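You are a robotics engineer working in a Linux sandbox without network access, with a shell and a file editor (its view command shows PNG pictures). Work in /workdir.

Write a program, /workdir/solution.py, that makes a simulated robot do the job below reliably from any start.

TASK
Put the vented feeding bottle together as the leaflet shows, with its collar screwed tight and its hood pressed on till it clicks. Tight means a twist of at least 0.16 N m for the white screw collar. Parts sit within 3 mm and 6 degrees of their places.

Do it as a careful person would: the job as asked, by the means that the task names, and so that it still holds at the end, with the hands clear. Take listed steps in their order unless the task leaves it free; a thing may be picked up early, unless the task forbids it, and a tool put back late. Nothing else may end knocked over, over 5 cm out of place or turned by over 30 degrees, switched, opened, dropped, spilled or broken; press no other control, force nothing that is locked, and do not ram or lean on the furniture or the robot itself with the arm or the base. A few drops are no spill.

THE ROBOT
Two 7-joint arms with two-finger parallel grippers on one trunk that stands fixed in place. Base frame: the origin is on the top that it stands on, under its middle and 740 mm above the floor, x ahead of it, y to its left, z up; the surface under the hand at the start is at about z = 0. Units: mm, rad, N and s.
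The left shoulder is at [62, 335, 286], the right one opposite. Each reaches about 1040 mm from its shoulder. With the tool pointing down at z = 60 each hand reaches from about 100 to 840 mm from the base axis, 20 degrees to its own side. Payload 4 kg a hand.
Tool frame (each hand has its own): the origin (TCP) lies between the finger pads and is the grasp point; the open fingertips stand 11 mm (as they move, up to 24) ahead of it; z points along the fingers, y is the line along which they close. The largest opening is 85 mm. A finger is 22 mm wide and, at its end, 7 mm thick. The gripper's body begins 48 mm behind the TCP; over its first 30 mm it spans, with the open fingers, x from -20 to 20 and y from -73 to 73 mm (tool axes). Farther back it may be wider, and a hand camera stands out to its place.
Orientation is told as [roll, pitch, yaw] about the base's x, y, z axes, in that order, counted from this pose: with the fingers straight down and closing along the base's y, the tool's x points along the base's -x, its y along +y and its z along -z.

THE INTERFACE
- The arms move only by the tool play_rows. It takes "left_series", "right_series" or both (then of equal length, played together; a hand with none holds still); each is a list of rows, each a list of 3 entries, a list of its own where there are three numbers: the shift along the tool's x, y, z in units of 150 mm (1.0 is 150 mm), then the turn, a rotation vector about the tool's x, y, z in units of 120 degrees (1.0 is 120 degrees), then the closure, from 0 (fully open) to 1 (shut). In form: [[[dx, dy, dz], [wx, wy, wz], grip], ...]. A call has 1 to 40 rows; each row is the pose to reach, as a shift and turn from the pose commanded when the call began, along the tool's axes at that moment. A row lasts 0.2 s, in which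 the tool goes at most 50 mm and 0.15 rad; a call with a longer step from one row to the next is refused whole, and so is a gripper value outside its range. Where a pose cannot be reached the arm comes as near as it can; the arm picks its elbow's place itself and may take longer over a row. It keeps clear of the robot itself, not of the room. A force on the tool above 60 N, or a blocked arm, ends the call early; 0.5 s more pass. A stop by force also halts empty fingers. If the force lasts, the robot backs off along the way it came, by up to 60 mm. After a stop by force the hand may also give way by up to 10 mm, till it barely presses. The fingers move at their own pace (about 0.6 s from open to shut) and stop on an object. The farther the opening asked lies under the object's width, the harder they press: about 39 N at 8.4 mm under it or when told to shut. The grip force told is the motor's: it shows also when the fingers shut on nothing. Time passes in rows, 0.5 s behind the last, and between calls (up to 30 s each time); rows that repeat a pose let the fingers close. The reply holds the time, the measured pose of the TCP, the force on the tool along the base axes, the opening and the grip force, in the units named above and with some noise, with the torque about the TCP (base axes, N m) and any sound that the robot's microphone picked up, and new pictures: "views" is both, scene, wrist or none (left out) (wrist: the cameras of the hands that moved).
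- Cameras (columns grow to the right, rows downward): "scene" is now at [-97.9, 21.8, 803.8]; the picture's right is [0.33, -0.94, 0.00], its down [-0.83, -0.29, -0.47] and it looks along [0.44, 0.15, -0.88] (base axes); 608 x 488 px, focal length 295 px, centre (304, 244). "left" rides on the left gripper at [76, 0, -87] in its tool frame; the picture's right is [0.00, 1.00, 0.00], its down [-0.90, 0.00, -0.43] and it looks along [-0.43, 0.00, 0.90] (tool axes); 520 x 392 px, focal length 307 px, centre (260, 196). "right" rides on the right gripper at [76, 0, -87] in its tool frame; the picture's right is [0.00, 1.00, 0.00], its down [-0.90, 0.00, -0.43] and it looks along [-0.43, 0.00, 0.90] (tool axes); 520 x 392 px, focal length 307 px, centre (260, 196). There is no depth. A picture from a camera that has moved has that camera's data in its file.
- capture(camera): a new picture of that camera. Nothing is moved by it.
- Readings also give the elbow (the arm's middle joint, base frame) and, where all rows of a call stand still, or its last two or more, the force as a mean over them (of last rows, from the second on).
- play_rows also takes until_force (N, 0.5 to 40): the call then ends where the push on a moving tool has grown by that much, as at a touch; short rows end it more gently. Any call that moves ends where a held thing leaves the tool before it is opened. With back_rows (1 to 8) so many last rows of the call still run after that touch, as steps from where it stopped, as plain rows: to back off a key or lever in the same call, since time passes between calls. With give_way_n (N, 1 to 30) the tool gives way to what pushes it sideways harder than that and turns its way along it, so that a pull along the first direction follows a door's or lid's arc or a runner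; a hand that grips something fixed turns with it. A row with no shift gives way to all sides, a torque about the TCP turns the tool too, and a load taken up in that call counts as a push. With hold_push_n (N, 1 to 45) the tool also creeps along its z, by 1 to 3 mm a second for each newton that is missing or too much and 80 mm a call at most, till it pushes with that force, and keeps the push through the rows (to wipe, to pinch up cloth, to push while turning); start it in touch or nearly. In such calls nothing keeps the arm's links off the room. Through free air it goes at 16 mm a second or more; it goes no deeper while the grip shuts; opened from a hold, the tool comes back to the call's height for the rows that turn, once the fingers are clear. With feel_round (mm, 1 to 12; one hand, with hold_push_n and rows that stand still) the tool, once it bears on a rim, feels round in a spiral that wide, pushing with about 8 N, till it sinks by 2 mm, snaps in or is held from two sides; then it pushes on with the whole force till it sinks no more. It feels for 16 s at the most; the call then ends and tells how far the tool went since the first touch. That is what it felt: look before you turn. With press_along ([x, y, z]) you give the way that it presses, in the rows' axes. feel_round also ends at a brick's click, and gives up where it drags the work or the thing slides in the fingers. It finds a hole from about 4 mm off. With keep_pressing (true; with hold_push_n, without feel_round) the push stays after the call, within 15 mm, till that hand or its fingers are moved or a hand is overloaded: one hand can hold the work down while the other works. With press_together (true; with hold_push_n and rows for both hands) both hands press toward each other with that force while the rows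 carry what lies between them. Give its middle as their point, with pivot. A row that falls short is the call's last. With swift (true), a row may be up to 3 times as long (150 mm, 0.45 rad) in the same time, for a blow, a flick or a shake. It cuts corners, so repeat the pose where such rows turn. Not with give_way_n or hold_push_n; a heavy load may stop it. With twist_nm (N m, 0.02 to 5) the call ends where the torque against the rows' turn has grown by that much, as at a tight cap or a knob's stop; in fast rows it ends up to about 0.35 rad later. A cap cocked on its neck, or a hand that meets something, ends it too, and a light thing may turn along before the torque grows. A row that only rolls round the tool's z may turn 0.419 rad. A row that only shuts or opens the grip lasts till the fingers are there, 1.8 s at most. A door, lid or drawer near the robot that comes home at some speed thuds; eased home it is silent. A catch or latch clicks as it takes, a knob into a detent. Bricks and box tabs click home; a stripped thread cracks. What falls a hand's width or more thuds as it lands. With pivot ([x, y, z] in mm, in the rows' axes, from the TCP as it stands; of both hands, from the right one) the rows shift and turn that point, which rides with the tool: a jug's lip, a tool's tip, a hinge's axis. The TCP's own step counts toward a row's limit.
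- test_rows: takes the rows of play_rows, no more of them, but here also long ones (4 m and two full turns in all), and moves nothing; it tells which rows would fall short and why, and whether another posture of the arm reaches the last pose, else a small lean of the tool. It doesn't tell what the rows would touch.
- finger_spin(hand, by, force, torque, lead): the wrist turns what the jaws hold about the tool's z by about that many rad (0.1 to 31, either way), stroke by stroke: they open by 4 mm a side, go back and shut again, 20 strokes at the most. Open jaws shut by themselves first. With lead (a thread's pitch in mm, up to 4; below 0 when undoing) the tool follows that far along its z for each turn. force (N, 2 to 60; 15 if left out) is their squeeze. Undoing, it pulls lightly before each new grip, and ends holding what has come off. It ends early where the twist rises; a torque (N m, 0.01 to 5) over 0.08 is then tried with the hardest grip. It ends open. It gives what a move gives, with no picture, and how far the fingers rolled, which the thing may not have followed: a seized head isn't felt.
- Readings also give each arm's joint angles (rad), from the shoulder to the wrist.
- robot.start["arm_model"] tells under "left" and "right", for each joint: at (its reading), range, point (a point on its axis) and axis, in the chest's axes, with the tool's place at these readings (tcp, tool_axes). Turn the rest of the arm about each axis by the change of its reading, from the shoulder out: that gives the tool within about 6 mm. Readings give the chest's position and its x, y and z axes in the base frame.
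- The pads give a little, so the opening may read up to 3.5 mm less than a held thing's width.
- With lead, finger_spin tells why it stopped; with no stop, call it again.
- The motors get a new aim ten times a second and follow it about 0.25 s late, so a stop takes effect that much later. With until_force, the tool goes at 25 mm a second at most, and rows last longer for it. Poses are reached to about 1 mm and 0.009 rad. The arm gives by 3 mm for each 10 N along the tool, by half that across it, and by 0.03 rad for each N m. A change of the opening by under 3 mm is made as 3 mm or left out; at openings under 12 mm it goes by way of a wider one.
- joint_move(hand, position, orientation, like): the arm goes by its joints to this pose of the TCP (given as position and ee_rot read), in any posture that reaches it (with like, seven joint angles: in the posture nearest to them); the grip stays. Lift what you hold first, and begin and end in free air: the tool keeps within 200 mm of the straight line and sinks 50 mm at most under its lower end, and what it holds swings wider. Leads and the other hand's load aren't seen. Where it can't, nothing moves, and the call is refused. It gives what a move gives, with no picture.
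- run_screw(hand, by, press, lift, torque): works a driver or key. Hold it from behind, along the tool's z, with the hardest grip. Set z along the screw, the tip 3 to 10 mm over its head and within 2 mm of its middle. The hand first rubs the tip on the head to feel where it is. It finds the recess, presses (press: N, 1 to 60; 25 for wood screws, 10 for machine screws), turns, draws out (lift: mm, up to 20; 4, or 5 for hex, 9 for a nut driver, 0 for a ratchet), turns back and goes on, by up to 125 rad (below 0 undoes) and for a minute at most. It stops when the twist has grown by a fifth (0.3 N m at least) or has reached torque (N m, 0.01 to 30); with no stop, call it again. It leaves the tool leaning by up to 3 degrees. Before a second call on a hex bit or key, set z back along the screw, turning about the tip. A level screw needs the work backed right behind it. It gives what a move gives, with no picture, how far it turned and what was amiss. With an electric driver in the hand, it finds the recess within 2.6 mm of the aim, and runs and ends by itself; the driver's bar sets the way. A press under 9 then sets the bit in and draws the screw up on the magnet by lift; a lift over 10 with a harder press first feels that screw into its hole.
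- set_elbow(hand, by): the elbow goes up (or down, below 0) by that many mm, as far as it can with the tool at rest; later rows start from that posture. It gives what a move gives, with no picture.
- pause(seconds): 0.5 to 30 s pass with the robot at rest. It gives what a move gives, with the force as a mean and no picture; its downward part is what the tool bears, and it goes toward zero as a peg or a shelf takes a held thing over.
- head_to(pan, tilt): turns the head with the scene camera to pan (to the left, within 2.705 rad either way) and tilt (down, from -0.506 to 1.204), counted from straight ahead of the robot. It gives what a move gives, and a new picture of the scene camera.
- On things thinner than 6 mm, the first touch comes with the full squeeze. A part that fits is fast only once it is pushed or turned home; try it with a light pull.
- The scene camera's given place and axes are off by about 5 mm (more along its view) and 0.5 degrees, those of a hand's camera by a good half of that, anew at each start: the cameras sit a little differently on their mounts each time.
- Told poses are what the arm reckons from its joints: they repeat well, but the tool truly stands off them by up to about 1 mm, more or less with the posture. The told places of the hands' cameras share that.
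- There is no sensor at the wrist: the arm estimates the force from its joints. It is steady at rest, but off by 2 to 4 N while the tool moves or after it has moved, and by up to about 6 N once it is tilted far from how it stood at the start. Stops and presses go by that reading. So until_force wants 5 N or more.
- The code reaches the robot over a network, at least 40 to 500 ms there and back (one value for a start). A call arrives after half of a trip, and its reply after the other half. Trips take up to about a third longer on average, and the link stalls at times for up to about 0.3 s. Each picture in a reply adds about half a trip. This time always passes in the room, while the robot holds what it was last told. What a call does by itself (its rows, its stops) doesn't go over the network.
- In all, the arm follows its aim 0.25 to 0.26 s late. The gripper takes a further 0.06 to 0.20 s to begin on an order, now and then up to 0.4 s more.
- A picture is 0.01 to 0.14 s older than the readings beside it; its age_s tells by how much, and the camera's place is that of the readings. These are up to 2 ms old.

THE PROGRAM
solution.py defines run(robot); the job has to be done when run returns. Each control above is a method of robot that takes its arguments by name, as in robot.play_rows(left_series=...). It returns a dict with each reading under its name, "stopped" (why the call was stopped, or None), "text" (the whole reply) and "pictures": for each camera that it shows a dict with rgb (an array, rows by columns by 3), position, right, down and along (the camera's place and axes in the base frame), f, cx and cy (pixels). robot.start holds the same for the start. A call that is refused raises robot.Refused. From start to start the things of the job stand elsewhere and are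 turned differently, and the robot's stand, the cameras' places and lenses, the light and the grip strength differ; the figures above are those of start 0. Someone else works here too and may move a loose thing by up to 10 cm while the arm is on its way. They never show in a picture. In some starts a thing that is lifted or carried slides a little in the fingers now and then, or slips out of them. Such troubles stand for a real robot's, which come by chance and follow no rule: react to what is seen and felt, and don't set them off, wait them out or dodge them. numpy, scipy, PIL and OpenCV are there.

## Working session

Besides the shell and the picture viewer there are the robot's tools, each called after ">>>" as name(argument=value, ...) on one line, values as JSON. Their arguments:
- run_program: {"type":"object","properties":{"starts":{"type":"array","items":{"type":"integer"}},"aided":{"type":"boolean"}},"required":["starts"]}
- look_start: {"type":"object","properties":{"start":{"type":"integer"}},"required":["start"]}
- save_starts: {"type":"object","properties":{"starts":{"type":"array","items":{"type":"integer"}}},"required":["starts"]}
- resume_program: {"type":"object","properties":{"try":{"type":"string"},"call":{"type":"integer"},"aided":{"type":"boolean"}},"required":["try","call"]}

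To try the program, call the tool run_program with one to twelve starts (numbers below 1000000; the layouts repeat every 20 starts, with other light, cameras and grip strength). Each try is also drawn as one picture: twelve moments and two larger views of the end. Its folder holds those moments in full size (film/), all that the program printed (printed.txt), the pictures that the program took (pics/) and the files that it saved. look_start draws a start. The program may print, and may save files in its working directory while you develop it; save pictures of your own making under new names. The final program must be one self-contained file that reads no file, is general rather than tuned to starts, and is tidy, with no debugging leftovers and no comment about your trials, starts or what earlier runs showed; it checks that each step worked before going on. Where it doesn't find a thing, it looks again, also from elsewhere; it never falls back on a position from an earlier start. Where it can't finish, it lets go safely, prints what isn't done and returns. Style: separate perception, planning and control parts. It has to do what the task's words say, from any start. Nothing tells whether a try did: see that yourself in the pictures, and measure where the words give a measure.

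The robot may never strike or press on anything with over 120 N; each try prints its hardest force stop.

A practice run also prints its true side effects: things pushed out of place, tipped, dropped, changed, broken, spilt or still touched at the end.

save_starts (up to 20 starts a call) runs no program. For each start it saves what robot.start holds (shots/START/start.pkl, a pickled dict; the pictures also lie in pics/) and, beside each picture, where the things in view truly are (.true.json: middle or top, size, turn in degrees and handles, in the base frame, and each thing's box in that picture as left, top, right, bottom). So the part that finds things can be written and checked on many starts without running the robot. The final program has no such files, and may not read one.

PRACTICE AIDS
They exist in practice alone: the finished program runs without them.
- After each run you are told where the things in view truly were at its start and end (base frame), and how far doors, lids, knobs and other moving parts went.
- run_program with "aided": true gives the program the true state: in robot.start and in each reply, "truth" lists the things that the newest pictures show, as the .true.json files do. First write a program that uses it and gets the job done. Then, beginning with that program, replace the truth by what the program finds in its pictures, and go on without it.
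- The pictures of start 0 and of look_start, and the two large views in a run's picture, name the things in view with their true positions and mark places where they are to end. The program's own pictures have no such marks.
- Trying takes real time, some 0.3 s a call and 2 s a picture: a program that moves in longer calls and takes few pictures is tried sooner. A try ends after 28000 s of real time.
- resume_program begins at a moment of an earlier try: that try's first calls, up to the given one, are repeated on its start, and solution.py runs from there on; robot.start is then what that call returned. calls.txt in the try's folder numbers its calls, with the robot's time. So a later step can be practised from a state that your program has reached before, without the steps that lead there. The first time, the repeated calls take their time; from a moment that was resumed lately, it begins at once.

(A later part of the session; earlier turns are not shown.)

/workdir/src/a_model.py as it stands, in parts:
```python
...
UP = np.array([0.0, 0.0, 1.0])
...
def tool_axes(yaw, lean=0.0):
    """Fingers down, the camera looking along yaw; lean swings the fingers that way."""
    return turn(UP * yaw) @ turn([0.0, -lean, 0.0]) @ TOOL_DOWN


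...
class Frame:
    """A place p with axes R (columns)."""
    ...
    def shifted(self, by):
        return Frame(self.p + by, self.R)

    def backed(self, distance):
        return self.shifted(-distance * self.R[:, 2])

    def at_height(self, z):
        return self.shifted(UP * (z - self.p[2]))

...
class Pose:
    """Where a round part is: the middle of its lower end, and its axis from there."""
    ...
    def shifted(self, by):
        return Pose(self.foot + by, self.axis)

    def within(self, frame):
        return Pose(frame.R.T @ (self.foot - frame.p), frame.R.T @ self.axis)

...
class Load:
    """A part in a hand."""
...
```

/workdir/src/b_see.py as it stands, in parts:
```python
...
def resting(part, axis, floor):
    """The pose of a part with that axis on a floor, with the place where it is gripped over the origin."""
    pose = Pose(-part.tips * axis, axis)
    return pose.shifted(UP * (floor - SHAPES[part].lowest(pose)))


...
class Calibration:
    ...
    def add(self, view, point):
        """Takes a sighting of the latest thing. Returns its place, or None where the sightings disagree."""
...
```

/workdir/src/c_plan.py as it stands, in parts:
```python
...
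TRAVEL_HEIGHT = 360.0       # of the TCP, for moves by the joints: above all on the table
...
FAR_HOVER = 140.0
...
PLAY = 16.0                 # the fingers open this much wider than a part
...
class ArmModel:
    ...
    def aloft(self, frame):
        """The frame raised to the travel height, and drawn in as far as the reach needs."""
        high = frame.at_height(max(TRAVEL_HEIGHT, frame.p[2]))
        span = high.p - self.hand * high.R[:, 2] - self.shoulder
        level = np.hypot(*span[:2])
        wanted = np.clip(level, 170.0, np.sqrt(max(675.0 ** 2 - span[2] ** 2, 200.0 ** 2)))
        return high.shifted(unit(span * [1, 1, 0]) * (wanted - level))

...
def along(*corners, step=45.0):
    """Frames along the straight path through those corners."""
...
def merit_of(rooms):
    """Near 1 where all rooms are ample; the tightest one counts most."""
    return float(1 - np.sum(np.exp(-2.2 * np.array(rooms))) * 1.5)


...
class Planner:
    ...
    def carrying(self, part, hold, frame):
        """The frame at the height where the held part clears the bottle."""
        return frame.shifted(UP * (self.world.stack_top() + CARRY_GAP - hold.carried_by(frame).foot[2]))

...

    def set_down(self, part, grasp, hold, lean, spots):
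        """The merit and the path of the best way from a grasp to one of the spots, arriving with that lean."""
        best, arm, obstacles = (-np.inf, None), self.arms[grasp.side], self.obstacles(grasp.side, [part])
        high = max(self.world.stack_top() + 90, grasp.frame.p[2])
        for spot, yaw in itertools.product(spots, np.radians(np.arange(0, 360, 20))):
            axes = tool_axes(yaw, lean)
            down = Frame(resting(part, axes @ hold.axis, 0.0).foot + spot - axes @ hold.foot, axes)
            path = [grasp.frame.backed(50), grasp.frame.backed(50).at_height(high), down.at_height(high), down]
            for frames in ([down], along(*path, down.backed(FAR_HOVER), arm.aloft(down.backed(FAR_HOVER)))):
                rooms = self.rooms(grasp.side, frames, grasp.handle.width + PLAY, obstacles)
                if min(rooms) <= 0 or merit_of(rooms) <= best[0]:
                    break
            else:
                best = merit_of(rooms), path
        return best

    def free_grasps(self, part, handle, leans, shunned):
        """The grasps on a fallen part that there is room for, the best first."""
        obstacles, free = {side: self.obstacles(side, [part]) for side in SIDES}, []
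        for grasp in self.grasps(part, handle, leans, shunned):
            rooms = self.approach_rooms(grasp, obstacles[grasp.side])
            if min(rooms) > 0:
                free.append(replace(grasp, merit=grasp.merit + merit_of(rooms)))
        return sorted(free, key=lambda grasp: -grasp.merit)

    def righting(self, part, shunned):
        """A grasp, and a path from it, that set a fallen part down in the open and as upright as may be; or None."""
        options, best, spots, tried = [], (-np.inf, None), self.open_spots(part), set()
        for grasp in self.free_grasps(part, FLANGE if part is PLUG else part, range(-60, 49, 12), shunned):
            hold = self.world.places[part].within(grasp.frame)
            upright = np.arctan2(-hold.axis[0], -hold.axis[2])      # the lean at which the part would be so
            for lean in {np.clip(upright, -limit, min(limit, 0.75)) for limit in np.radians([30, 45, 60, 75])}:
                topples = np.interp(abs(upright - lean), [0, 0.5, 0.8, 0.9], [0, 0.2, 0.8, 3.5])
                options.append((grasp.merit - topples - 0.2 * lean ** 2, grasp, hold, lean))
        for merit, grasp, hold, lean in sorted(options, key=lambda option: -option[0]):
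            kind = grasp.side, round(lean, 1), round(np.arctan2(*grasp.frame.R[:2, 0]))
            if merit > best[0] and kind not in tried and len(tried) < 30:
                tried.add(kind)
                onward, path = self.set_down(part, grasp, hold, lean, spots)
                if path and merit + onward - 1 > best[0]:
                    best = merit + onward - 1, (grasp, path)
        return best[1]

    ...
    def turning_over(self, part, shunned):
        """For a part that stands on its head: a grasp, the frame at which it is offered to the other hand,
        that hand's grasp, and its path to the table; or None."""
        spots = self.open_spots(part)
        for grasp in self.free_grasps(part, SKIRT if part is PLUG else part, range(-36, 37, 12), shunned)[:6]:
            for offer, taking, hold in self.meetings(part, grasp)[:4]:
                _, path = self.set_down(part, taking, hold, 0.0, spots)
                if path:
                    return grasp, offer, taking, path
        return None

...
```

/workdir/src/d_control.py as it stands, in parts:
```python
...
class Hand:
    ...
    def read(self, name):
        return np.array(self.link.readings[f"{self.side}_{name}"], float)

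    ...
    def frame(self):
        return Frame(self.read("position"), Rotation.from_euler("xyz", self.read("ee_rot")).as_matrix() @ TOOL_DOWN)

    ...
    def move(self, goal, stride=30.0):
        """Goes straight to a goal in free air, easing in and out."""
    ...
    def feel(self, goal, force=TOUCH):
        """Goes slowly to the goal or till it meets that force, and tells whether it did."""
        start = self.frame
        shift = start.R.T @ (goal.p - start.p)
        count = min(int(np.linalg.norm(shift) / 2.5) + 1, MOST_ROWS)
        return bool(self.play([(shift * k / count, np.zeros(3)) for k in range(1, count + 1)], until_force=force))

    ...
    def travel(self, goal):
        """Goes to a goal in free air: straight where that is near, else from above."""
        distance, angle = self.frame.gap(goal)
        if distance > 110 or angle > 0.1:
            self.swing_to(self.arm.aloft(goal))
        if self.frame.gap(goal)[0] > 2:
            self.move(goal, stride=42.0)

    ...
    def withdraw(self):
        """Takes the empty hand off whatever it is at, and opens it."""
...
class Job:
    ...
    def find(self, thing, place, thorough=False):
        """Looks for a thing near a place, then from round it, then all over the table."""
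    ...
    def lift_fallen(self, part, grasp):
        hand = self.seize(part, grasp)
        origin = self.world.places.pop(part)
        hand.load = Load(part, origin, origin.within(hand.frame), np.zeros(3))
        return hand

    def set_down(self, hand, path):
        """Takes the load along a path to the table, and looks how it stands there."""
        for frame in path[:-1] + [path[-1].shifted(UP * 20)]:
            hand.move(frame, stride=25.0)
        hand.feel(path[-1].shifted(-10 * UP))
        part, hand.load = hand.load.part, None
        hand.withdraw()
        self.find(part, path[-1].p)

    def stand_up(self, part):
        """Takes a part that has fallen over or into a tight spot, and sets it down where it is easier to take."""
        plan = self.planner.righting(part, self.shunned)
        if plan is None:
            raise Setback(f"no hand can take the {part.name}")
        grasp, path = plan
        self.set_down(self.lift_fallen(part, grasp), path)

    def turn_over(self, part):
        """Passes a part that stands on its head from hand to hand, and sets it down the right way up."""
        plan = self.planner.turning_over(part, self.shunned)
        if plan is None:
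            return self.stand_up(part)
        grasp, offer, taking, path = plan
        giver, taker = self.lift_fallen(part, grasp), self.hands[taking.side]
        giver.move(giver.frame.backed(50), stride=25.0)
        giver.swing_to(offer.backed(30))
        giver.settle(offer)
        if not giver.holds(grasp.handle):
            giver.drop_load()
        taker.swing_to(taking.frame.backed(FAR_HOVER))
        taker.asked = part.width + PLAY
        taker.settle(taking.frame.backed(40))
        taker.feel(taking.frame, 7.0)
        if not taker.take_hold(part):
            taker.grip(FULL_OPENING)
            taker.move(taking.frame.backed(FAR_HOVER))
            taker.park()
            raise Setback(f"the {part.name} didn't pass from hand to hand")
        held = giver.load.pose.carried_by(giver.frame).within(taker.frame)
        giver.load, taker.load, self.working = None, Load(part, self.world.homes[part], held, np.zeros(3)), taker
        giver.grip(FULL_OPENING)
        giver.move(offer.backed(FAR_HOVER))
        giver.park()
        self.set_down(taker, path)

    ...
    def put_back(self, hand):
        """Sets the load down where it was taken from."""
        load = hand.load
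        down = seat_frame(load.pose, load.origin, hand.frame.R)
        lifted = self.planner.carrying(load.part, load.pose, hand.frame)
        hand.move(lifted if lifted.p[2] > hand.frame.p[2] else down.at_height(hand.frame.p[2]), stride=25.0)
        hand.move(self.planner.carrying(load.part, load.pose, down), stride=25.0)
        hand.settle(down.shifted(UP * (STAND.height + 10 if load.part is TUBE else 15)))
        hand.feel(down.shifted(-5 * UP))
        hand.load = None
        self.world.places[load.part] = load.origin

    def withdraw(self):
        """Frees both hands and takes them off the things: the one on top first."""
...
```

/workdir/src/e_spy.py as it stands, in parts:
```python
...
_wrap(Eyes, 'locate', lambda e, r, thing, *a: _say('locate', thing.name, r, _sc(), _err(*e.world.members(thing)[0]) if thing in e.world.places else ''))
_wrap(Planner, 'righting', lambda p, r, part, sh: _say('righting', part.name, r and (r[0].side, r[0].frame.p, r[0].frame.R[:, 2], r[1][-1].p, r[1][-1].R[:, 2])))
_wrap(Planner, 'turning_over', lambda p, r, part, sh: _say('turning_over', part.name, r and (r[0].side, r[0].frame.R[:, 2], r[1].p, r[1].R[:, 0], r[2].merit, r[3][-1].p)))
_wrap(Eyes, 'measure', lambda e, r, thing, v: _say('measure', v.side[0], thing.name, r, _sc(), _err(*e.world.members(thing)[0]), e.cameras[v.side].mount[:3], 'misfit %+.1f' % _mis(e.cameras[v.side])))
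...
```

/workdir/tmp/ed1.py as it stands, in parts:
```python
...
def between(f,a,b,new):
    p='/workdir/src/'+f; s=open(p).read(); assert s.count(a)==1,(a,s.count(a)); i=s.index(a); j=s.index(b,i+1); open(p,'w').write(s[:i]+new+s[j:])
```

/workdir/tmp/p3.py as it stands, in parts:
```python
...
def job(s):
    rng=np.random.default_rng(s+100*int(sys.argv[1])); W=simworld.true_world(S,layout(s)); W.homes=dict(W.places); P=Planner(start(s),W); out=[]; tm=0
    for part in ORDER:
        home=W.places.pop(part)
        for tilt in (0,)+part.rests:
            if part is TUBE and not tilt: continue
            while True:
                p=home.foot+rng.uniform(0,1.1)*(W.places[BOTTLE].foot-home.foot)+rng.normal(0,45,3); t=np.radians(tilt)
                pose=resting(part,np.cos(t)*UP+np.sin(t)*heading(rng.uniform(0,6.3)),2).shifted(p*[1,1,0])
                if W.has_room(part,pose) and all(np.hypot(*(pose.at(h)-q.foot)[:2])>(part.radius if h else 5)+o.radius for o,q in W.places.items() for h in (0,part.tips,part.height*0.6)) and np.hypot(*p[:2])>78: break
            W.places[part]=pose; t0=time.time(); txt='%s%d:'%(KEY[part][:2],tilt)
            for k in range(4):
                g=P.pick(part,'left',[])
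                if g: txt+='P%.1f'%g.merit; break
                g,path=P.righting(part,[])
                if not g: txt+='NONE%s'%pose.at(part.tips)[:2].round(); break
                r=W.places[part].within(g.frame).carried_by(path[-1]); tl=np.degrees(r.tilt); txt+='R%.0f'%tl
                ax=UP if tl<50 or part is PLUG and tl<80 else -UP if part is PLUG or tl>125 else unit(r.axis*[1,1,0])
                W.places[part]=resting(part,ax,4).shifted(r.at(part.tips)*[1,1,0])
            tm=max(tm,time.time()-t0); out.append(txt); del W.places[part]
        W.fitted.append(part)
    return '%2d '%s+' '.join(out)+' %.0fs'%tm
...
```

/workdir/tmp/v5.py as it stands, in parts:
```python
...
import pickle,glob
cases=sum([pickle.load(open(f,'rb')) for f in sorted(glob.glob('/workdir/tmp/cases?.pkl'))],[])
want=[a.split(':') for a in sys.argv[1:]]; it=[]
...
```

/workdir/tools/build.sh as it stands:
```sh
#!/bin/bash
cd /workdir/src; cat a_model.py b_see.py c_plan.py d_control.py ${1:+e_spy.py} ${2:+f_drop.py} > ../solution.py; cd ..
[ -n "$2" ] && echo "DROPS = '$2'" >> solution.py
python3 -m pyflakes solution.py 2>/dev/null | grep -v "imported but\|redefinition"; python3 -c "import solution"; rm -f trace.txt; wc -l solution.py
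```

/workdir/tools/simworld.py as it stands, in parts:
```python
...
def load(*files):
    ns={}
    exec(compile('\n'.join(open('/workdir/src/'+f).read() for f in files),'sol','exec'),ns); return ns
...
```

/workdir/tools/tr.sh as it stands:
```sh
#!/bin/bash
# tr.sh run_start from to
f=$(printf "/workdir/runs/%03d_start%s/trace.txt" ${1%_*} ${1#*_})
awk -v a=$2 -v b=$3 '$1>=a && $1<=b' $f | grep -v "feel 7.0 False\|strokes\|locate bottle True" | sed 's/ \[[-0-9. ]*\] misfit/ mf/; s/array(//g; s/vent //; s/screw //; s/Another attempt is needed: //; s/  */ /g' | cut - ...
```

```bash
cd /workdir; export OMP_NUM_THREADS=1 OPENBLAS_NUM_THREADS=1; python3 - <<'E'
import sys; sys.path.insert(0,'/workdir/tmp'); from ed1 import *
sub('d_control.py','''        lifted = self.planner.carrying(load.part, load.pose, hand.frame)
        hand.move(lifted if lifted.p[2] > hand.frame.p[2] else down.at_height(hand.frame.p[2]), stride=25.0)
''','''        lifted = self.planner.carrying(load.part, load.pose, hand.frame)
        hand.move(lifted if hand.frame.p[2] < TRAVEL_HEIGHT else hand.arm.aloft(down), stride=25.0)
''')
s=open('tmp/p3.py').read()
s=s.replace("""                g,path=P.righting(part,[])
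                if not g: txt""","""                if W.places[part].is_upside_down:
                    pl=P.turning_over(part,[])
                    if pl:
                        txt+='T%.1f'%pl[2].merit; W.places[part]=Pose(pl[3][-1].p*[1,1,0]); continue
                g,path=P.righting(part,[]) or (None,None)
                if not g: txt""")
open('tmp/p3.py','w').write(s)
E
timeout 570 python3 tmp/p3.py 0
```

```text
 0 tu85:P-2.4 pl0:P0.4 pl180:R138R150R150R150 te0:P0.5 te118:R46P0.6 co0:P-0.4 co90:R30P0.7 co180:T0.8P0.5 ho0:P0.4 ho98:NONE[181. 100.] ho180:T0.8P0.5 24s
 1 tu85:P-3.9 pl0:P-0.2 pl180:T0.8P0.8 te0:P-3.1 te118:R112R33P0.8 co0:P0.3 co90:R35P0.7 co180:T0.8P0.8 ho0:P-0.4 ho98:R26P0.8 ho180:T0.8P0.8 2s
 2 tu85:P-5.2 pl0:P0.5 pl180:T0.6P0.5 te0:P-0.7 te118:NONE[147. -42.] co0:P-0.7 co90:R0P0.2 co180:T0.7P0.3 ho0:P0.3 ho98:R43P0.3 ho180:T0.7P0.3 2s
 3 tu85:P-2.8 pl0:P-1.9 pl180:T0.8P0.5 te0:P0.5 te118:R39P0.4 co0:P0.6 co90:R23P0.4 co180:R150T0.8P0.3 ho0:P0.5 ho98:R29P0.5 ho180:R138T0.8P0.4 8s
 4 tu85:NONE[216. 190.] pl0:P-0.2 pl180:T0.7P0.4 te0:P-2.5 te118:R100R42P0.2 co0:P0.6 co90:R35P0.2 co180:T0.7P0.6 ho0:P0.6 ho98:R31P0.2 ho180:T0.7P0.4 2s
 5 tu85:NONE[ 79. 143.] pl0:P-0.7 pl180:T0.7P-0.4 te0:P-1.3 te118:R22P-0.0 co0:P0.1 co90:R45P-0.3 co180:T0.7P0.1 ho0:P-0.3 ho98:R41P0.1 ho180:NONE[72. 81.] 1s
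 6 tu85:P-1.3 pl0:P0.4 pl180:R150R150R150R150 te0:P-1.0 te118:R100R24P0.7 co0:P-0.3 co90:R23P0.7 co180:T0.8P0.5 ho0:P0.7 ho98:R20P0.7 ho180:T0.8P0.5 20s
 7 tu85:P-5.7 pl0:P-0.3 pl180:T0.7P0.7 te0:P0.6 te118:R34P0.7 co0:P0.2 co90:R23P0.7 co180:R150R150R138R150 ho0:P0.5 ho98:R29P0.6 ho180:T0.8P0.7 20s
 8 tu85:R42P0.7 pl0:P0.4 pl180:T0.7P0.6 te0:P-0.1 te118:R124R35P0.4 co0:P-3.1 co90:R30P0.6 co180:T0.7P0.5 ho0:P-0.1 ho98:R31P0.3 ho180:T0.7P0.5 2s
 9 tu85:NONE[288.  86.] pl0:P-2.8 pl180:R150R150R150R150 te0:P-0.2 te118:R124R12P0.5 co0:P0.4 co90:R35P0.2 co180:T0.8P0.6 ho0:P0.6 ho98:R26P0.6 ho180:T0.8P0.6 23s
10 tu85:P-2.8 pl0:P0.6 pl180:T0.7P0.7 te0:P0.6 te118:R88R42P0.7 co0:P0.7 co90:R35P0.7 co180:T0.7P0.5 ho0:P0.8 ho98:R38P0.8 ho180:R150R150R138R150 23s
11 tu85:R28P0.2 pl0:P0.3 pl180:T0.6P0.4 te0:P-0.6 te118:NONE[273.  76.] co0:P0.5 co90:R35P0.5 co180:T0.7P0.5 ho0:P0.4 ho98:R41P0.4 ho180:T0.7P0.7 2s
12 tu85:P-1.8 pl0:P0.6 pl180:T0.6P0.5 te0:P0.6 te118:R37P0.3 co0:P0.7 co90:R33P0.4 co180:T0.7P0.7 ho0:P0.7 ho98:R41P0.4 ho180:T0.7P0.7 2s
13 tu85:R16P0.3 pl0:P0.1 pl180:T0.7P0.5 te0:P0.5 te118:R34P0.3 co0:P0.6 co90:R9P0.3 co180:NONE[109.  11.] ho0:P0.7 ho98:R32P0.3 ho180:T0.8P0.3 2s
14 tu85:P-3.6 pl0:P-0.4 pl180:T0.7P0.5 te0:P0.3 te118:R112R35P0.5 co0:P-2.7 co90:R21P0.3 co180:T0.7P0.7 ho0:P0.7 ho98:R116R45P0.3 ho180:T0.7P0.3 2s
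15 tu85:NONE[551. -18.] pl0:P0.7 pl180:T0.7P0.7 te0:P0.5 te118:R43P-0.1 co0:P-1.4 co90:R30P0.7 co180:R150R138R150R138 ho0:P0.2 ho98:R20P0.4 ho180:R126T0.8P0.6 19s
16 tu85:P-1.7 pl0:P0.5 pl180:T0.7P0.7 te0:P0.7 te118:R34P0.7 co0:P0.8 co90:R84R30P0.8 co180:T0.8P0.7 ho0:P0.3 ho98:R26P0.8 ho180:R150R150R150R150 23s
17 tu85:P-0.4 pl0:P0.8 pl180:T0.7P0.8 te0:P0.6 te118:R46P0.4 co0:P0.4 co90:R23P0.7 co180:R150R138R150R138 ho0:P-0.0 ho98:R35P0.1 ho180:R126R150R138R150 24s
18 tu85:P-2.5 pl0:P-0.1 pl180:T0.8P0.7 te0:P0.6 te118:R100R21P0.4 co0:P0.4 co90:R42P0.7 co180:R150R150R138T0.8 ho0:P0.1 ho98:R17P0.6 ho180:R150R150R138T0.8 20s
19 tu85:P-1.8 pl0:P-2.2 pl180:R150R150R150R150 te0:P0.4 te118:R46P0.6 co0:P0.4 co90:R21P0.6 co180:T0.8P0.7 ho0:P0.5 ho98:R26P0.7 ho180:T0.8P0.6 24s
```

```bash
cd /workdir; export OMP_NUM_THREADS=1 OPENBLAS_NUM_THREADS=1; python3 - <<'E'
import sys; sys.path.insert(0,'/workdir/tmp'); from ed1 import *
between('c_plan.py','    def set_down(self, part, grasp, hold, lean, spots):','    def free_grasps(','''    def landing(self, part, grasp, hold, lean, spots):
        """The merit and the frame at which the hand of that grasp, with that lean, best sets its load on one of the spots."""
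        best, arm, obstacles = (-np.inf, None), self.arms[grasp.side], self.obstacles(grasp.side, [part])
        for spot, yaw in itertools.product(spots, np.radians(np.arange(0, 360, 20))):
            axes = tool_axes(yaw, lean)
            down = Frame(resting(part, axes @ hold.axis, 0.0).foot + spot - axes @ hold.foot, axes)
            away = down.backed(FAR_HOVER)
            for frames in ([down], along(arm.aloft(down), down, away, arm.aloft(away))):
                rooms = self.rooms(grasp.side, frames, grasp.handle.width + PLAY, obstacles)
                if min(rooms) <= 0 or merit_of(rooms) <= best[0]:
                    break
            else:
                best = merit_of(rooms), down
        return best

''')
sub('c_plan.py','"""A grasp, and a path from it, that set a fallen part down in the open and as upright as may be; or None."""','"""A grasp on a fallen part, and a frame that sets it down in the open and as upright as may be; or None."""')
sub('c_plan.py','''            kind = grasp.side, round(lean, 1), round(np.arctan2(*grasp.frame.R[:2, 0]))
            if merit > best[0] and kind not in tried and len(tried) < 30:
                tried.add(kind)
                onward, path = self.set_down(part, grasp, hold, lean, spots)
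                if path and merit + onward - 1 > best[0]:
                    best = merit + onward - 1, (grasp, path)
''','''            kind = grasp.side, round(lean, 1), round(hold.axis[0], 1)
            if merit > best[0] and kind not in tried and len(tried) < 30:
                tried.add(kind)
                onward, down = self.landing(part, grasp, hold, lean, spots)
                if down and merit + onward - 1 > best[0]:
                    best = merit + onward - 1, (grasp, down)
''')
sub('c_plan.py','''that hand's grasp, and its path to the table; or None."""''','''that hand's grasp, and the frame that sets it down; or None."""''')
sub('c_plan.py','''[:4]:
                _, path = self.set_down(part, taking, hold, 0.0, spots)
                if path:
                    return grasp, offer, taking, path''','''[:1]:
                _, down = self.landing(part, taking, hold, 0.0, spots)
                if down:
                    return grasp, offer, taking, down''')
between('d_control.py','        hand.load = Load(part, origin, origin.within(hand.frame), np.zeros(3))','    def stand_up(','''        hand.load = Load(part, origin, origin.within(hand.frame), np.zeros(3))
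        hand.move(hand.frame.backed(30).shifted(UP * 30), stride=25.0)
        return hand

    def set_down(self, hand, down):
        """Sets the load on the table at that frame, and looks how it stands there."""
        hand.travel(down.shifted(UP * 25))
        hand.feel(down.shifted(-10 * UP))
        part, hand.load = hand.load.part, None
        hand.withdraw()
        self.find(part, down.p)

''')
sub('d_control.py','''        grasp, path = plan
        self.set_down(self.lift_fallen(part, grasp), path)''','''        grasp, down = plan
        self.set_down(self.lift_fallen(part, grasp), down)''')
sub('d_control.py','grasp, offer, taking, path = plan','grasp, offer, taking, down = plan')
sub('d_control.py','''        giver.move(giver.frame.backed(50), stride=25.0)
''','')
sub('d_control.py','self.set_down(taker, path)','self.set_down(taker, down)')
sub('e_spy.py','r[1][-1].p, r[1][-1].R','r[1].p, r[1].R')
sub('e_spy.py','r[3][-1].p','r[3].p')
s=open('tmp/p3.py').read().replace('pl[3][-1]','pl[3]').replace('path[-1]','path'); open('tmp/p3.py','w').write(s)
E
timeout 570 python3 tmp/p3.py 0 | sed 's/ [a-z][a-z]0:P[-0-9.]*//g'
```

```text
 0 tu85:P-2.4 pl180:T0.7P0.6 te118:R46P0.6 co90:R30P0.7 co180:T0.8P0.7 ho98:NONE[181. 100.] ho180:T0.8P0.7 1s
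 1 tu85:P-3.9 pl180:T0.8P0.8 te118:R112R33P0.4 co90:R35P0.7 co180:T0.8P0.8 ho98:R26P0.8 ho180:T0.8P0.8 2s
 2 tu85:P-5.2 pl180:T0.6P0.5 te118:NONE[147. -42.] co90:R12P0.2 co180:T0.7P0.3 ho98:R43P0.3 ho180:T0.7P0.3 2s
 3 tu85:P-2.8 pl180:T0.8P0.5 te118:R37P0.2 co90:R23P0.4 co180:T0.7P0.3 ho98:R20P0.3 ho180:T0.7P0.3 2s
 4 tu85:NONE[216. 190.] pl180:T0.7P0.5 te118:R100R35P0.4 co90:R35P0.4 co180:T0.7P0.6 ho98:R31P0.7 ho180:T0.7P0.4 3s
 5 tu85:NONE[ 79. 143.] pl180:T0.7P-0.4 te118:R22P-0.0 co90:R45P0.1 co180:T0.7P0.1 ho98:R41P0.1 ho180:NONE[72. 81.] 1s
 6 tu85:P-1.3 pl180:T0.7P0.7 te118:R100R24P0.7 co90:R23P0.7 co180:T0.8P0.7 ho98:R20P0.7 ho180:T0.8P0.7 1s
 7 tu85:P-5.7 pl180:T0.7P0.8 te118:R34P0.7 co90:R23P0.7 co180:T0.8P0.8 ho98:R29P0.6 ho180:T0.8P0.8 1s
 8 tu85:R37P0.8 pl180:T0.7P0.3 te118:R124R35P0.5 co90:R23P0.3 co180:T0.7P0.6 ho98:R43P0.6 ho180:T0.7P0.6 1s
 9 tu85:NONE[288.  86.] pl180:T0.7P0.6 te118:R124R23P0.5 co90:R33P0.6 co180:T0.8P0.7 ho98:R26P0.6 ho180:T0.8P0.6 1s
10 tu85:P-2.8 pl180:T0.7P0.7 te118:R88R35P0.7 co90:R35P0.8 co180:T0.7P0.5 ho98:R38P0.8 ho180:T0.7P0.4 1s
11 tu85:R28P0.2 pl180:T0.6P0.4 te118:NONE[273.  76.] co90:R35P0.5 co180:T0.7P0.5 ho98:R41P0.4 ho180:T0.7P0.7 1s
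12 tu85:P-1.8 pl180:T0.6P0.7 te118:R37P0.3 co90:R23P0.5 co180:T0.7P0.7 ho98:R43P0.5 ho180:T0.7P0.7 1s
13 tu85:R16P0.3 pl180:T0.7P0.5 te118:R37P0.3 co90:R24P0.2 co180:NONE[109.  11.] ho98:R32P0.3 ho180:T0.8P0.2 1s
14 tu85:P-3.6 pl180:T0.7P0.5 te118:R112R35P0.5 co90:R21P0.3 co180:T0.7P0.7 ho98:R116R35P0.6 ho180:T0.7P0.3 2s
15 tu85:NONE[551. -18.] pl180:T0.7P0.7 te118:R43P-0.1 co90:R33P0.7 co180:R150R138T0.8P0.6 ho98:R20P0.2 ho180:R138T0.8P0.6 4s
16 tu85:P-1.7 pl180:T0.7P0.7 te118:R34P0.7 co90:R84R23P0.7 co180:T0.8P0.8 ho98:R26P0.8 ho180:T0.8P0.7 1s
17 tu85:P-0.4 pl180:T0.7P0.8 te118:R46P0.4 co90:R23P0.7 co180:T0.8P0.7 ho98:R38P0.1 ho180:T0.8P0.6 2s
18 tu85:P-2.5 pl180:T0.8P0.7 te118:R100R21P0.4 co90:R42P0.7 co180:T0.8P0.6 ho98:R19P0.7 ho180:T0.8P0.6 1s
19 tu85:P-1.8 pl180:T0.7P0.7 te118:R46P0.6 co90:R21P0.6 co180:T0.8P0.7 ho98:R26P0.7 ho180:T0.8P0.7 1s
```

```bash
cd /workdir; export OMP_NUM_THREADS=1 OPENBLAS_NUM_THREADS=1; tools/build.sh spy "plug teat collar hood"
```

```text
1998 solution.py
```

>>> run_program(starts=[0,2,3,4,6,7], aided=true)

```text
start 0: the program ran to its end; ended at 743 s after 345 calls; force stops 0; side effects: none; picture: runs/032_start0/film.png
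truly, at the start (base frame, mm): wide-neck feeding bottle middle [239.0, 134.0, 63.0], turned -76.0 degrees; blue vent tube middle [266.0, 330.0, 65.0], turned -88.0 degrees; green vent plug middle [254.0, 260.0, 13.0], turned -88.0 degrees; yellow latex teat middle [282.0, -1.0, 25.0], turned -122.0 degrees; white screw collar middle [274.0, -76.0, 21.0], turned -122.0 degrees; blue teat hood middle [210.0, -116.0, 25.0], turned -122.0 degrees; feeding bottle leaflet middle [561.0, 109.0, 133.0], turned -73.0 degrees; teat parts tray middle [259.0, -66.0, 7.0], turned -122.0 degrees; vent parts tray middle [257.0, 295.0, 32.0], turned -88.0 degrees
truly, at the end (base frame, mm): wide-neck feeding bottle middle [239.0, 133.0, 63.0], turned -75.0 degrees; yellow latex teat middle [239.0, 133.0, 156.0], turned -126.0 degrees; white screw collar middle [239.0, 133.0, 131.0], turned 77.0 degrees; blue teat hood middle [239.0, 133.0, 163.0], turned -120.0 degrees; vent parts tray middle [257.0, 295.0, 32.0], turned -88.0 degrees; teat parts tray middle [259.0, -67.0, 7.0], turned -122.0 degrees; feeding bottle leaflet middle [561.0, 109.0, 133.0], turned -73.0 degrees
DROP vent plug [224. 116. 154.]
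69 Another attempt is needed: the vent plug slipped out of the fingers.
DROP teat [282.  -1.  96.]
119 Another attempt is needed: the teat slipped out of the fingers.
DROP screw collar [243.  -3. 198.]
168 Another attempt is needed: the screw collar slipped out of the fingers.
DROP hood [ 210. -117.  189.]
303 Another attempt is needed: the hood slipped out of the fingers.
344 The bottle is put together: the collar is tight and the hood has clicked.

start 2: the program ran to its end; ended at 889 s after 382 calls; force stops 0; side effects: none; picture: runs/032_start2/film.png
truly, at the start (base frame, mm): wide-neck feeding bottle middle [216.0, -18.0, 63.0], turned -55.0 degrees; blue vent tube middle [222.0, 169.0, 65.0], turned -81.0 degrees; green vent plug middle [218.0, 98.0, 13.0], turned -81.0 degrees; yellow latex teat middle [194.0, -155.0, 25.0], turned -77.0 degrees; white screw collar middle [241.0, -214.0, 21.0], turned -77.0 degrees; blue teat hood middle [225.0, -288.0, 25.0], turned -77.0 degrees; feeding bottle leaflet middle [480.0, 20.0, 133.0], turned -104.0 degrees; vent parts tray middle [217.0, 133.0, 32.0], turned -81.0 degrees
truly, at the end (base frame, mm): wide-neck feeding bottle middle [216.0, -18.0, 63.0], turned -55.0 degrees; blue vent tube middle [216.0, -18.0, 73.0], turned -87.0 degrees; yellow latex teat middle [216.0, -18.0, 156.0], turned -78.0 degrees; white screw collar middle [216.0, -18.0, 131.0], turned -14.0 degrees; blue teat hood middle [216.0, -18.0, 163.0], turned -97.0 degrees; feeding bottle leaflet middle [480.0, 20.0, 133.0], turned -104.0 degrees; vent parts tray middle [217.0, 134.0, 32.0], turned -80.0 degrees; teat parts tray middle [224.0, -218.0, 7.0], turned -77.0 degrees
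DROP vent plug [237. -53. 154.]
68 Another attempt is needed: the vent plug slipped out of the fingers.
DROP teat [ 193. -156.  128.]
163 Another attempt is needed: the teat slipped out of the fingers.
DROP screw collar [232.  11. 199.]
215 Another attempt is needed: the screw collar slipped out of the fingers.
DROP hood [ 224. -288.   52.]
336 Another attempt is needed: the hood slipped out of the fingers.
341 A look is left out: the robot refused joint_move (it found no way there; nothing moved).
380 The bottle is put together: the collar is tight and the hood has clicked.

start 3: the program ran to its end; ended at 714 s after 229 calls; force stops 0; side effects: feeder collar on the floor; picture: runs/032_start3/film.png
truly, at the start (base frame, mm): wide-neck feeding bottle middle [223.0, 4.0, 63.0], turned -103.0 degrees; blue vent tube middle [240.0, 183.0, 65.0], turned -93.0 degrees; green vent plug middle [221.0, 114.0, 13.0], turned -93.0 degrees; yellow latex teat middle [208.0, -106.0, 25.0], turned -104.0 degrees; white screw collar middle [225.0, -180.0, 21.0], turned -104.0 degrees; blue teat hood middle [177.0, -239.0, 25.0], turned -104.0 degrees; feeding bottle leaflet middle [505.0, -2.0, 133.0], turned -87.0 degrees; vent parts tray middle [228.0, 149.0, 32.0], turned -93.0 degrees; teat parts tray middle [207.0, -176.0, 7.0], turned -104.0 degrees
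truly, at the end (base frame, mm): wide-neck feeding bottle middle [222.0, 4.0, 63.0], turned -103.0 degrees; yellow latex teat middle [222.0, 4.0, 156.0], turned -103.0 degrees; white screw collar middle [1542.0, -1598.0, -712.0], turned 155.0 degrees; blue teat hood middle [190.0, -228.0, 25.0], turned -107.0 degrees; feeding bottle leaflet middle [505.0, -2.0, 133.0], turned -87.0 degrees; vent parts tray middle [228.0, 149.0, 32.0], turned -93.0 degrees; teat parts tray middle [235.0, -163.0, 7.0], turned -108.0 degrees
DROP vent plug [220. 115. 138.]
63 Another attempt is needed: the vent plug slipped out of the fingers.
DROP teat [ 208. -106.  105.]
122 Another attempt is needed: the teat slipped out of the fingers.
DROP screw collar [239. -31. 198.]
172 Another attempt is needed: the screw collar slipped out of the fingers.
229 Stopped, because the screw collar is not to be found. Not done: the screw collar is not fitted; the hood is not fitted; the collar is not tight; the hood has not clicked.

start 4: the program ran to its end; ended at 1229 s after 516 calls; force stops 0; side effects: none; picture: runs/032_start4/film.png
truly, at the start (base frame, mm): wide-neck feeding bottle middle [225.0, 123.0, 63.0], turned -121.0 degrees; blue vent tube middle [246.0, 331.0, 65.0], turned -69.0 degrees; green vent plug middle [258.0, 260.0, 13.0], turned -69.0 degrees; yellow latex teat middle [258.0, 17.0, 25.0], turned -98.0 degrees; white screw collar middle [282.0, -55.0, 21.0], turned -98.0 degrees; blue teat hood middle [240.0, -118.0, 25.0], turned -98.0 degrees; feeding bottle leaflet middle [534.0, 17.0, 133.0], turned -88.0 degrees; teat parts tray middle [264.0, -53.0, 7.0], turned -98.0 degrees; vent parts tray middle [250.0, 295.0, 32.0], turned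 -69.0 degrees
truly, at the end (base frame, mm): wide-neck feeding bottle middle [227.0, 124.0, 63.0], turned -122.0 degrees; blue vent tube middle [227.0, 125.0, 73.0], turned -68.0 degrees; yellow latex teat middle [228.0, 125.0, 156.0], turned -92.0 degrees; white screw collar middle [227.0, 124.0, 131.0], turned -95.0 degrees; blue teat hood middle [227.0, 124.0, 163.0], turned 147.0 degrees; vent parts tray middle [250.0, 295.0, 32.0], turned -69.0 degrees; teat parts tray middle [264.0, -53.0, 7.0], turned -98.0 degrees; feeding bottle leaflet middle [534.0, 17.0, 133.0], turned -88.0 degrees
DROP vent plug [234. 147. 155.]
68 Another attempt is needed: the vent plug slipped out of the fingers.
97 Another attempt is needed: the fingers didn't get hold of the vent plug.
121 Another attempt is needed: the fingers didn't get hold of the vent plug.
DROP teat [259.  16. 151.]
253 Another attempt is needed: the teat slipped out of the fingers.
DROP screw collar [281. -55.  68.]
298 Another attempt is needed: the screw collar slipped out of the fingers.
DROP hood [195.  37. 198.]
382 Another attempt is needed: the hood slipped out of the fingers.
415 Another attempt is needed: the robot refused joint_move (it found no way there; nothing moved).
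419 Another attempt is needed: the robot refused joint_move (it found no way there; nothing moved).
451 Another attempt is needed: the robot refused joint_move (it found no way there; nothing moved).
476 A look is left out: the robot refused joint_move (it found no way there; nothing moved).
511 The bottle is put together: the collar is tight and the hood has clicked.

start 6: the program ran to its end; ended at 588 s after 243 calls; force stops 0; side effects: feeder teat on the floor; picture: runs/032_start6/film.png
truly, at the start (base frame, mm): wide-neck feeding bottle middle [234.0, 103.0, 63.0], turned -82.0 degrees; blue vent tube middle [228.0, 281.0, 65.0], turned -87.0 degrees; green vent plug middle [216.0, 210.0, 13.0], turned -87.0 degrees; yellow latex teat middle [240.0, 2.0, 25.0], turned -93.0 degrees; white screw collar middle [269.0, -68.0, 21.0], turned -93.0 degrees; blue teat hood middle [232.0, -134.0, 25.0], turned -93.0 degrees; feeding bottle leaflet middle [508.0, 165.0, 133.0], turned -75.0 degrees; teat parts tray middle [251.0, -67.0, 7.0], turned -93.0 degrees; vent parts tray middle [220.0, 245.0, 32.0], turned -87.0 degrees
truly, at the end (base frame, mm): wide-neck feeding bottle middle [233.0, 102.0, 63.0], turned -82.0 degrees; blue vent tube middle [234.0, 102.0, 73.0], turned -89.0 degrees; green vent plug middle [235.0, 102.0, 136.0], turned -89.0 degrees; white screw collar middle [269.0, -68.0, 21.0], turned -93.0 degrees; blue teat hood middle [232.0, -134.0, 25.0], turned -93.0 degrees; teat parts tray middle [251.0, -67.0, 7.0], turned -93.0 degrees; feeding bottle leaflet middle [508.0, 165.0, 133.0], turned -75.0 degrees
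DROP vent plug [218. 210. 123.]
65 Another attempt is needed: the vent plug slipped out of the fingers.
86 Another attempt is needed: the fingers didn't get hold of the vent plug.
DROP teat [219. 102. 166.]
185 Another attempt is needed: the teat slipped out of the fingers.
243 Stopped, because the teat is not to be found. Not done: the teat is not fitted; the screw collar is not fitted; the hood is not fitted; the collar is not tight; the hood has not clicked.

start 7: the program ran to its end; ended at 1405 s after 499 calls; force stops 0; side effects: none; picture: runs/032_start7/film.png
truly, at the start (base frame, mm): wide-neck feeding bottle middle [441.0, -47.0, 63.0], turned -15.0 degrees; blue vent tube middle [260.0, -53.0, 65.0], turned -1.0 degrees; green vent plug middle [329.0, -69.0, 13.0], turned -1.0 degrees; yellow latex teat middle [538.0, -118.0, 25.0], turned -3.0 degrees; white screw collar middle [608.0, -89.0, 21.0], turned -3.0 degrees; blue teat hood middle [674.0, -125.0, 25.0], turned -3.0 degrees; feeding bottle leaflet middle [532.0, 171.0, 133.0], turned -14.0 degrees; vent parts tray middle [295.0, -63.0, 32.0], turned -1.0 degrees; teat parts tray middle [607.0, -107.0, 7.0], turned -3.0 degrees
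truly, at the end (base frame, mm): wide-neck feeding bottle middle [441.0, -41.0, 63.0], turned -23.0 degrees; yellow latex teat middle [441.0, -41.0, 156.0], turned 79.0 degrees; white screw collar middle [441.0, -41.0, 131.0], turned 32.0 degrees; blue teat hood middle [441.0, -41.0, 163.0], turned -10.0 degrees; feeding bottle leaflet middle [532.0, 171.0, 133.0], turned -14.0 degrees; vent parts tray middle [295.0, -63.0, 32.0], turned -1.0 degrees; teat parts tray middle [607.0, -107.0, 7.0], turned -3.0 degrees
DROP vent plug [367. -40. 155.]
66 Another attempt is needed: the vent plug slipped out of the fingers.
DROP teat [473. -92. 167.]
115 Another attempt is needed: the teat slipped out of the fingers.
DROP screw collar [422. -44. 199.]
190 Another attempt is needed: the screw collar slipped out of the fingers.
199 Another attempt is needed: the screw collar is not where it was.
DROP hood [438. -48. 198.]
321 Another attempt is needed: the hood slipped out of the fingers.
331 Another attempt is needed: the hood is not where it was.
363 Another attempt is needed: the hood slipped out of the fingers.
391 Another attempt is needed: the hood has been moved.
448 Another attempt is needed: the hood doesn't go on.
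498 The bottle is put together: the collar is tight and the hood has clicked.
```

```bash
cd /workdir; tools/tr.sh 32_3 170 185 130; echo; tools/tr.sh 32_6 64 135 130 | grep -v "follow"; echo; tools/tr.sh 32_6 183 190 130; echo; tools/tr.sh 32_4 66 135 130
```

```text
171 DROP collar [239.3 -31. 198. ]
172 play_rows heard: thud
172 !! the collar slipped out of the fingers.
173 play_rows heard: thud, thud
175 rivals collar [182. -76.]/86 0.19 346 [227. 50.]/114 0.16 120 [227. 52.]/97 0.15 111 [174. -76.]/93 0.15 441 [229. 50.]/114 0.
175 locate collar False 
175 locate bottle False 0.31/0.7 err [-1320.8 1601.7 849. ] tilt 0.0/90
178 rivals collar [277. -54.]/86 0.19 838 [276. -56.]/86 0.19 1008 [283. -43.]/95 0.14 743 [274. -52.]/90 0.13 1003 [265. -40.]/90
178 locate collar False 0.29/2.0 
178 inspect collar 0.38/1.4 None 
180 rivals collar [302. -50.]/90 0.14 1733 [264. -39.]/90 0.14 1725 [272. -51.]/90 0.13 1493 [249. -34.]/90 0.13 1744 [299. -98.]/
180 locate collar False 
180 locate bottle False 0.32/2.0 err [-1319.7 1601.2 849. ] tilt 0.0/90
182 rivals collar [284. 102.]/90 0.14 2154 [263. -39.]/90 0.13 2225 [300. -98.]/0 0.13 2964 [306. -53.]/90 0.12 2216 [272. -51.]/9
182 locate collar False 
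182 locate bottle False 0.31/2.6 err [-1319.7 1601.2 849. ] tilt 0.0/90

 64 DROP plug [217.6 210.2 122.8]
 65 play_rows heard: thud
 65 !! the plug slipped out of the fingers.
 69 rivals plug [261. 180.]/179 0.45 290 [261. 180.]/180 0.45 289 [261. 181.]/178 0.45 290 [262. 182.]/174 0.44 290 [262. 181.]/17
 69 locate plug False 0.90/1.0 
 72 rivals plug [261. 181.]/179 0.59 579 [262. 181.]/173 0.59 579 [261. 181.]/178 0.58 579 [261. 181.]/174 0.58 579 [261. 181.]/17
 72 locate plug True 0.88/2.0 err [-0.1 0.6 0.3] tilt 179.3/180
 73 turning_over plug ('right', [-0.2, -0.1, -1. ]), [477.4, -18.7, 417.4]), [-0.7, 0.2, -0.7]), 0.6541070334252013, [ 360. , -209
 76 measure r plug True 0.82/1.0 err [0.8 0.3 0.2] tilt 180.0/180 mf +0.0
 78 measure r plug True 0.81/1.0 err [0.7 0.5 0.3] tilt 180.0/180 mf +0.2
 82 measure r plug True 0.86/1.0 err [ 0.4 0.3 -0.3] tilt 176.0/180 mf +0.3
 86 take_hold failed 23.3 2.0
 86 !! the fingers didn't get hold of the plug.
 90 rivals plug [258. 181.]/174 0.42 284 [258. 181.]/172 0.42 284 [258. 181.]/175 0.41 284 [258. 181.]/176 0.41 284 [259. 181.]/17
 90 locate plug False 0.82/1.0 
 90 rivals bottle
 90 locate bottle False err [-25.2 -78.2 123. ] tilt 0.0/180
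 93 rivals plug [259. 181.]/176 0.57 568 [259. 181.]/175 0.57 568 [258. 181.]/175 0.57 568 [259. 181.]/174 0.57 568 [258. 181.]/17
 93 locate plug True 0.85/2.0 err [-0.6 0.5 -0.7] tilt 178.5/180
 94 turning_over plug ('right', [-0., -0., -1.]), [479.7, -18.2, 420.3]), [ 0.7, -0. , -0.7]), 0.7564186968425437, [ 360. , -209.9
 97 measure r plug True 0.89/1.0 err [ 0.6 0.6 -0.4] tilt 180.0/180 mf -0.4
 99 measure r plug True 0.91/1.0 err [ 0.5 0.5 -0.3] tilt 180.0/180 mf +0.0
103 measure r plug True 0.85/1.0 err [0.7 1.1 0.4] tilt 180.0/180 mf +1.3
128 feel 6.0 True z 35.5 seat [ 127.2 -312.6 -126.1]
132 rivals plug [ 361. -208.]/1 0.46 332 [ 361. -208.]/1 0.46 332 [ 361. -207.]/2 0.46 332 [ 361. -208.]/1 0.46 332 [ 361. -208.]/
132 locate plug True 0.91/1.0 err [1.3 2.4 2.2] tilt 1.1/0

184 DROP teat [219.4 102.3 166.3]
185 play_rows heard: thud, thud, thud
185 !! the teat slipped out of the fingers.
186 play_rows heard: thud, thud
189 rivals teat
189 locate teat False 
189 rivals bottle
189 locate bottle False err [1568.9 -359.9 875.5] tilt 0.0/0

 67 DROP plug [234.4 146.6 155.1]
 68 play_rows heard: thud
 68 !! the plug slipped out of the fingers.
 72 rivals plug [404. 13.]/176 0.48 293 [403. 14.]/177 0.48 293 [407. 11.]/176 0.48 293 [404. 13.]/175 0.47 293 [403. 15.]/177 0.4
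 72 locate plug False 0.95/1.0 
 72 rivals bottle
 72 locate bottle False err [-182.3 109.9 127. ] tilt 0.0/180
 75 rivals plug [405. 13.]/177 0.59 546 [405. 13.]/178 0.58 543 [405. 13.]/175 0.58 549 [405. 13.]/179 0.58 549 [404. 13.]/178 0.5
 75 locate plug True 0.90/1.9 err [-2.2 0.7 2.9] tilt 176.6/180
 76 turning_over plug ('left', [-0., 0., -1.]), [479.3, 18.3, 420. ]), [ 1., 0., -0.]), 0.7054400705806749, [255.7, 259.7, 37.8]))
 84 measure l plug True 0.85/1.0 err [ 1.1 -3.4 2.6] tilt 175.8/180 mf +0.1
 86 measure l plug True 0.87/1.0 err [0.3 0.4 2.8] tilt 176.5/180 mf +1.3
 88 measure l plug True 0.85/1.0 err [0.2 0.2 2.7] tilt 176.1/180 mf +0.2
 91 measure l plug True 0.85/1.0 err [0.4 0.1 2.8] tilt 176.0/180 mf +0.6
 95 measure l plug True 0.79/1.0 err [0.4 0.3 2.8] tilt 180.0/180 mf +0.2
 97 take_hold failed 25.9 0.3
 97 !! the fingers didn't get hold of the plug.
101 rivals plug [409. 5.]/175 0.42 286 [409. 5.]/176 0.42 286 [410. 5.]/172 0.42 286 [410. 5.]/172 0.42 286 [409. 5.]/176 0.42 286
101 locate plug False 0.83/1.0 
104 rivals plug [409. 5.]/173 0.54 572 [409. 5.]/179 0.54 571 [409. 5.]/180 0.54 573 [408. 5.]/176 0.54 572 [408. 5.]/179 0.54 572
104 locate plug True 0.81/2.0 err [ 0.9 -3.8 2.4] tilt 178.6/180
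105 turning_over plug ('left', [ 0., -0., -1.]), [479.8, 18.1, 420. ]), [ 1., 0., -0.]), 0.6873179884543343, [255.7, 259.7, 37.8])
108 measure l plug True 0.85/1.0 err [ 2.3 -3.2 2.3] tilt 180.0/180 mf -2.4
110 measure l plug True 0.86/1.0 err [-0.2 -0.2 2.4] tilt 180.0/180 mf +1.4
112 measure l plug True 0.85/1.0 err [-0.4 -0.1 2.4] tilt 180.0/180 mf +0.1
115 measure l plug True 0.86/1.0 err [ 0. -0.3 2.4] tilt 180.0/180 mf +0.5
119 measure l plug True 0.83/1.0 err [-0.2 -0.3 2.3] tilt 180.0/180 mf +0.2
121 take_hold failed 25.7 1.5
121 !! the fingers didn't get hold of the plug.
```

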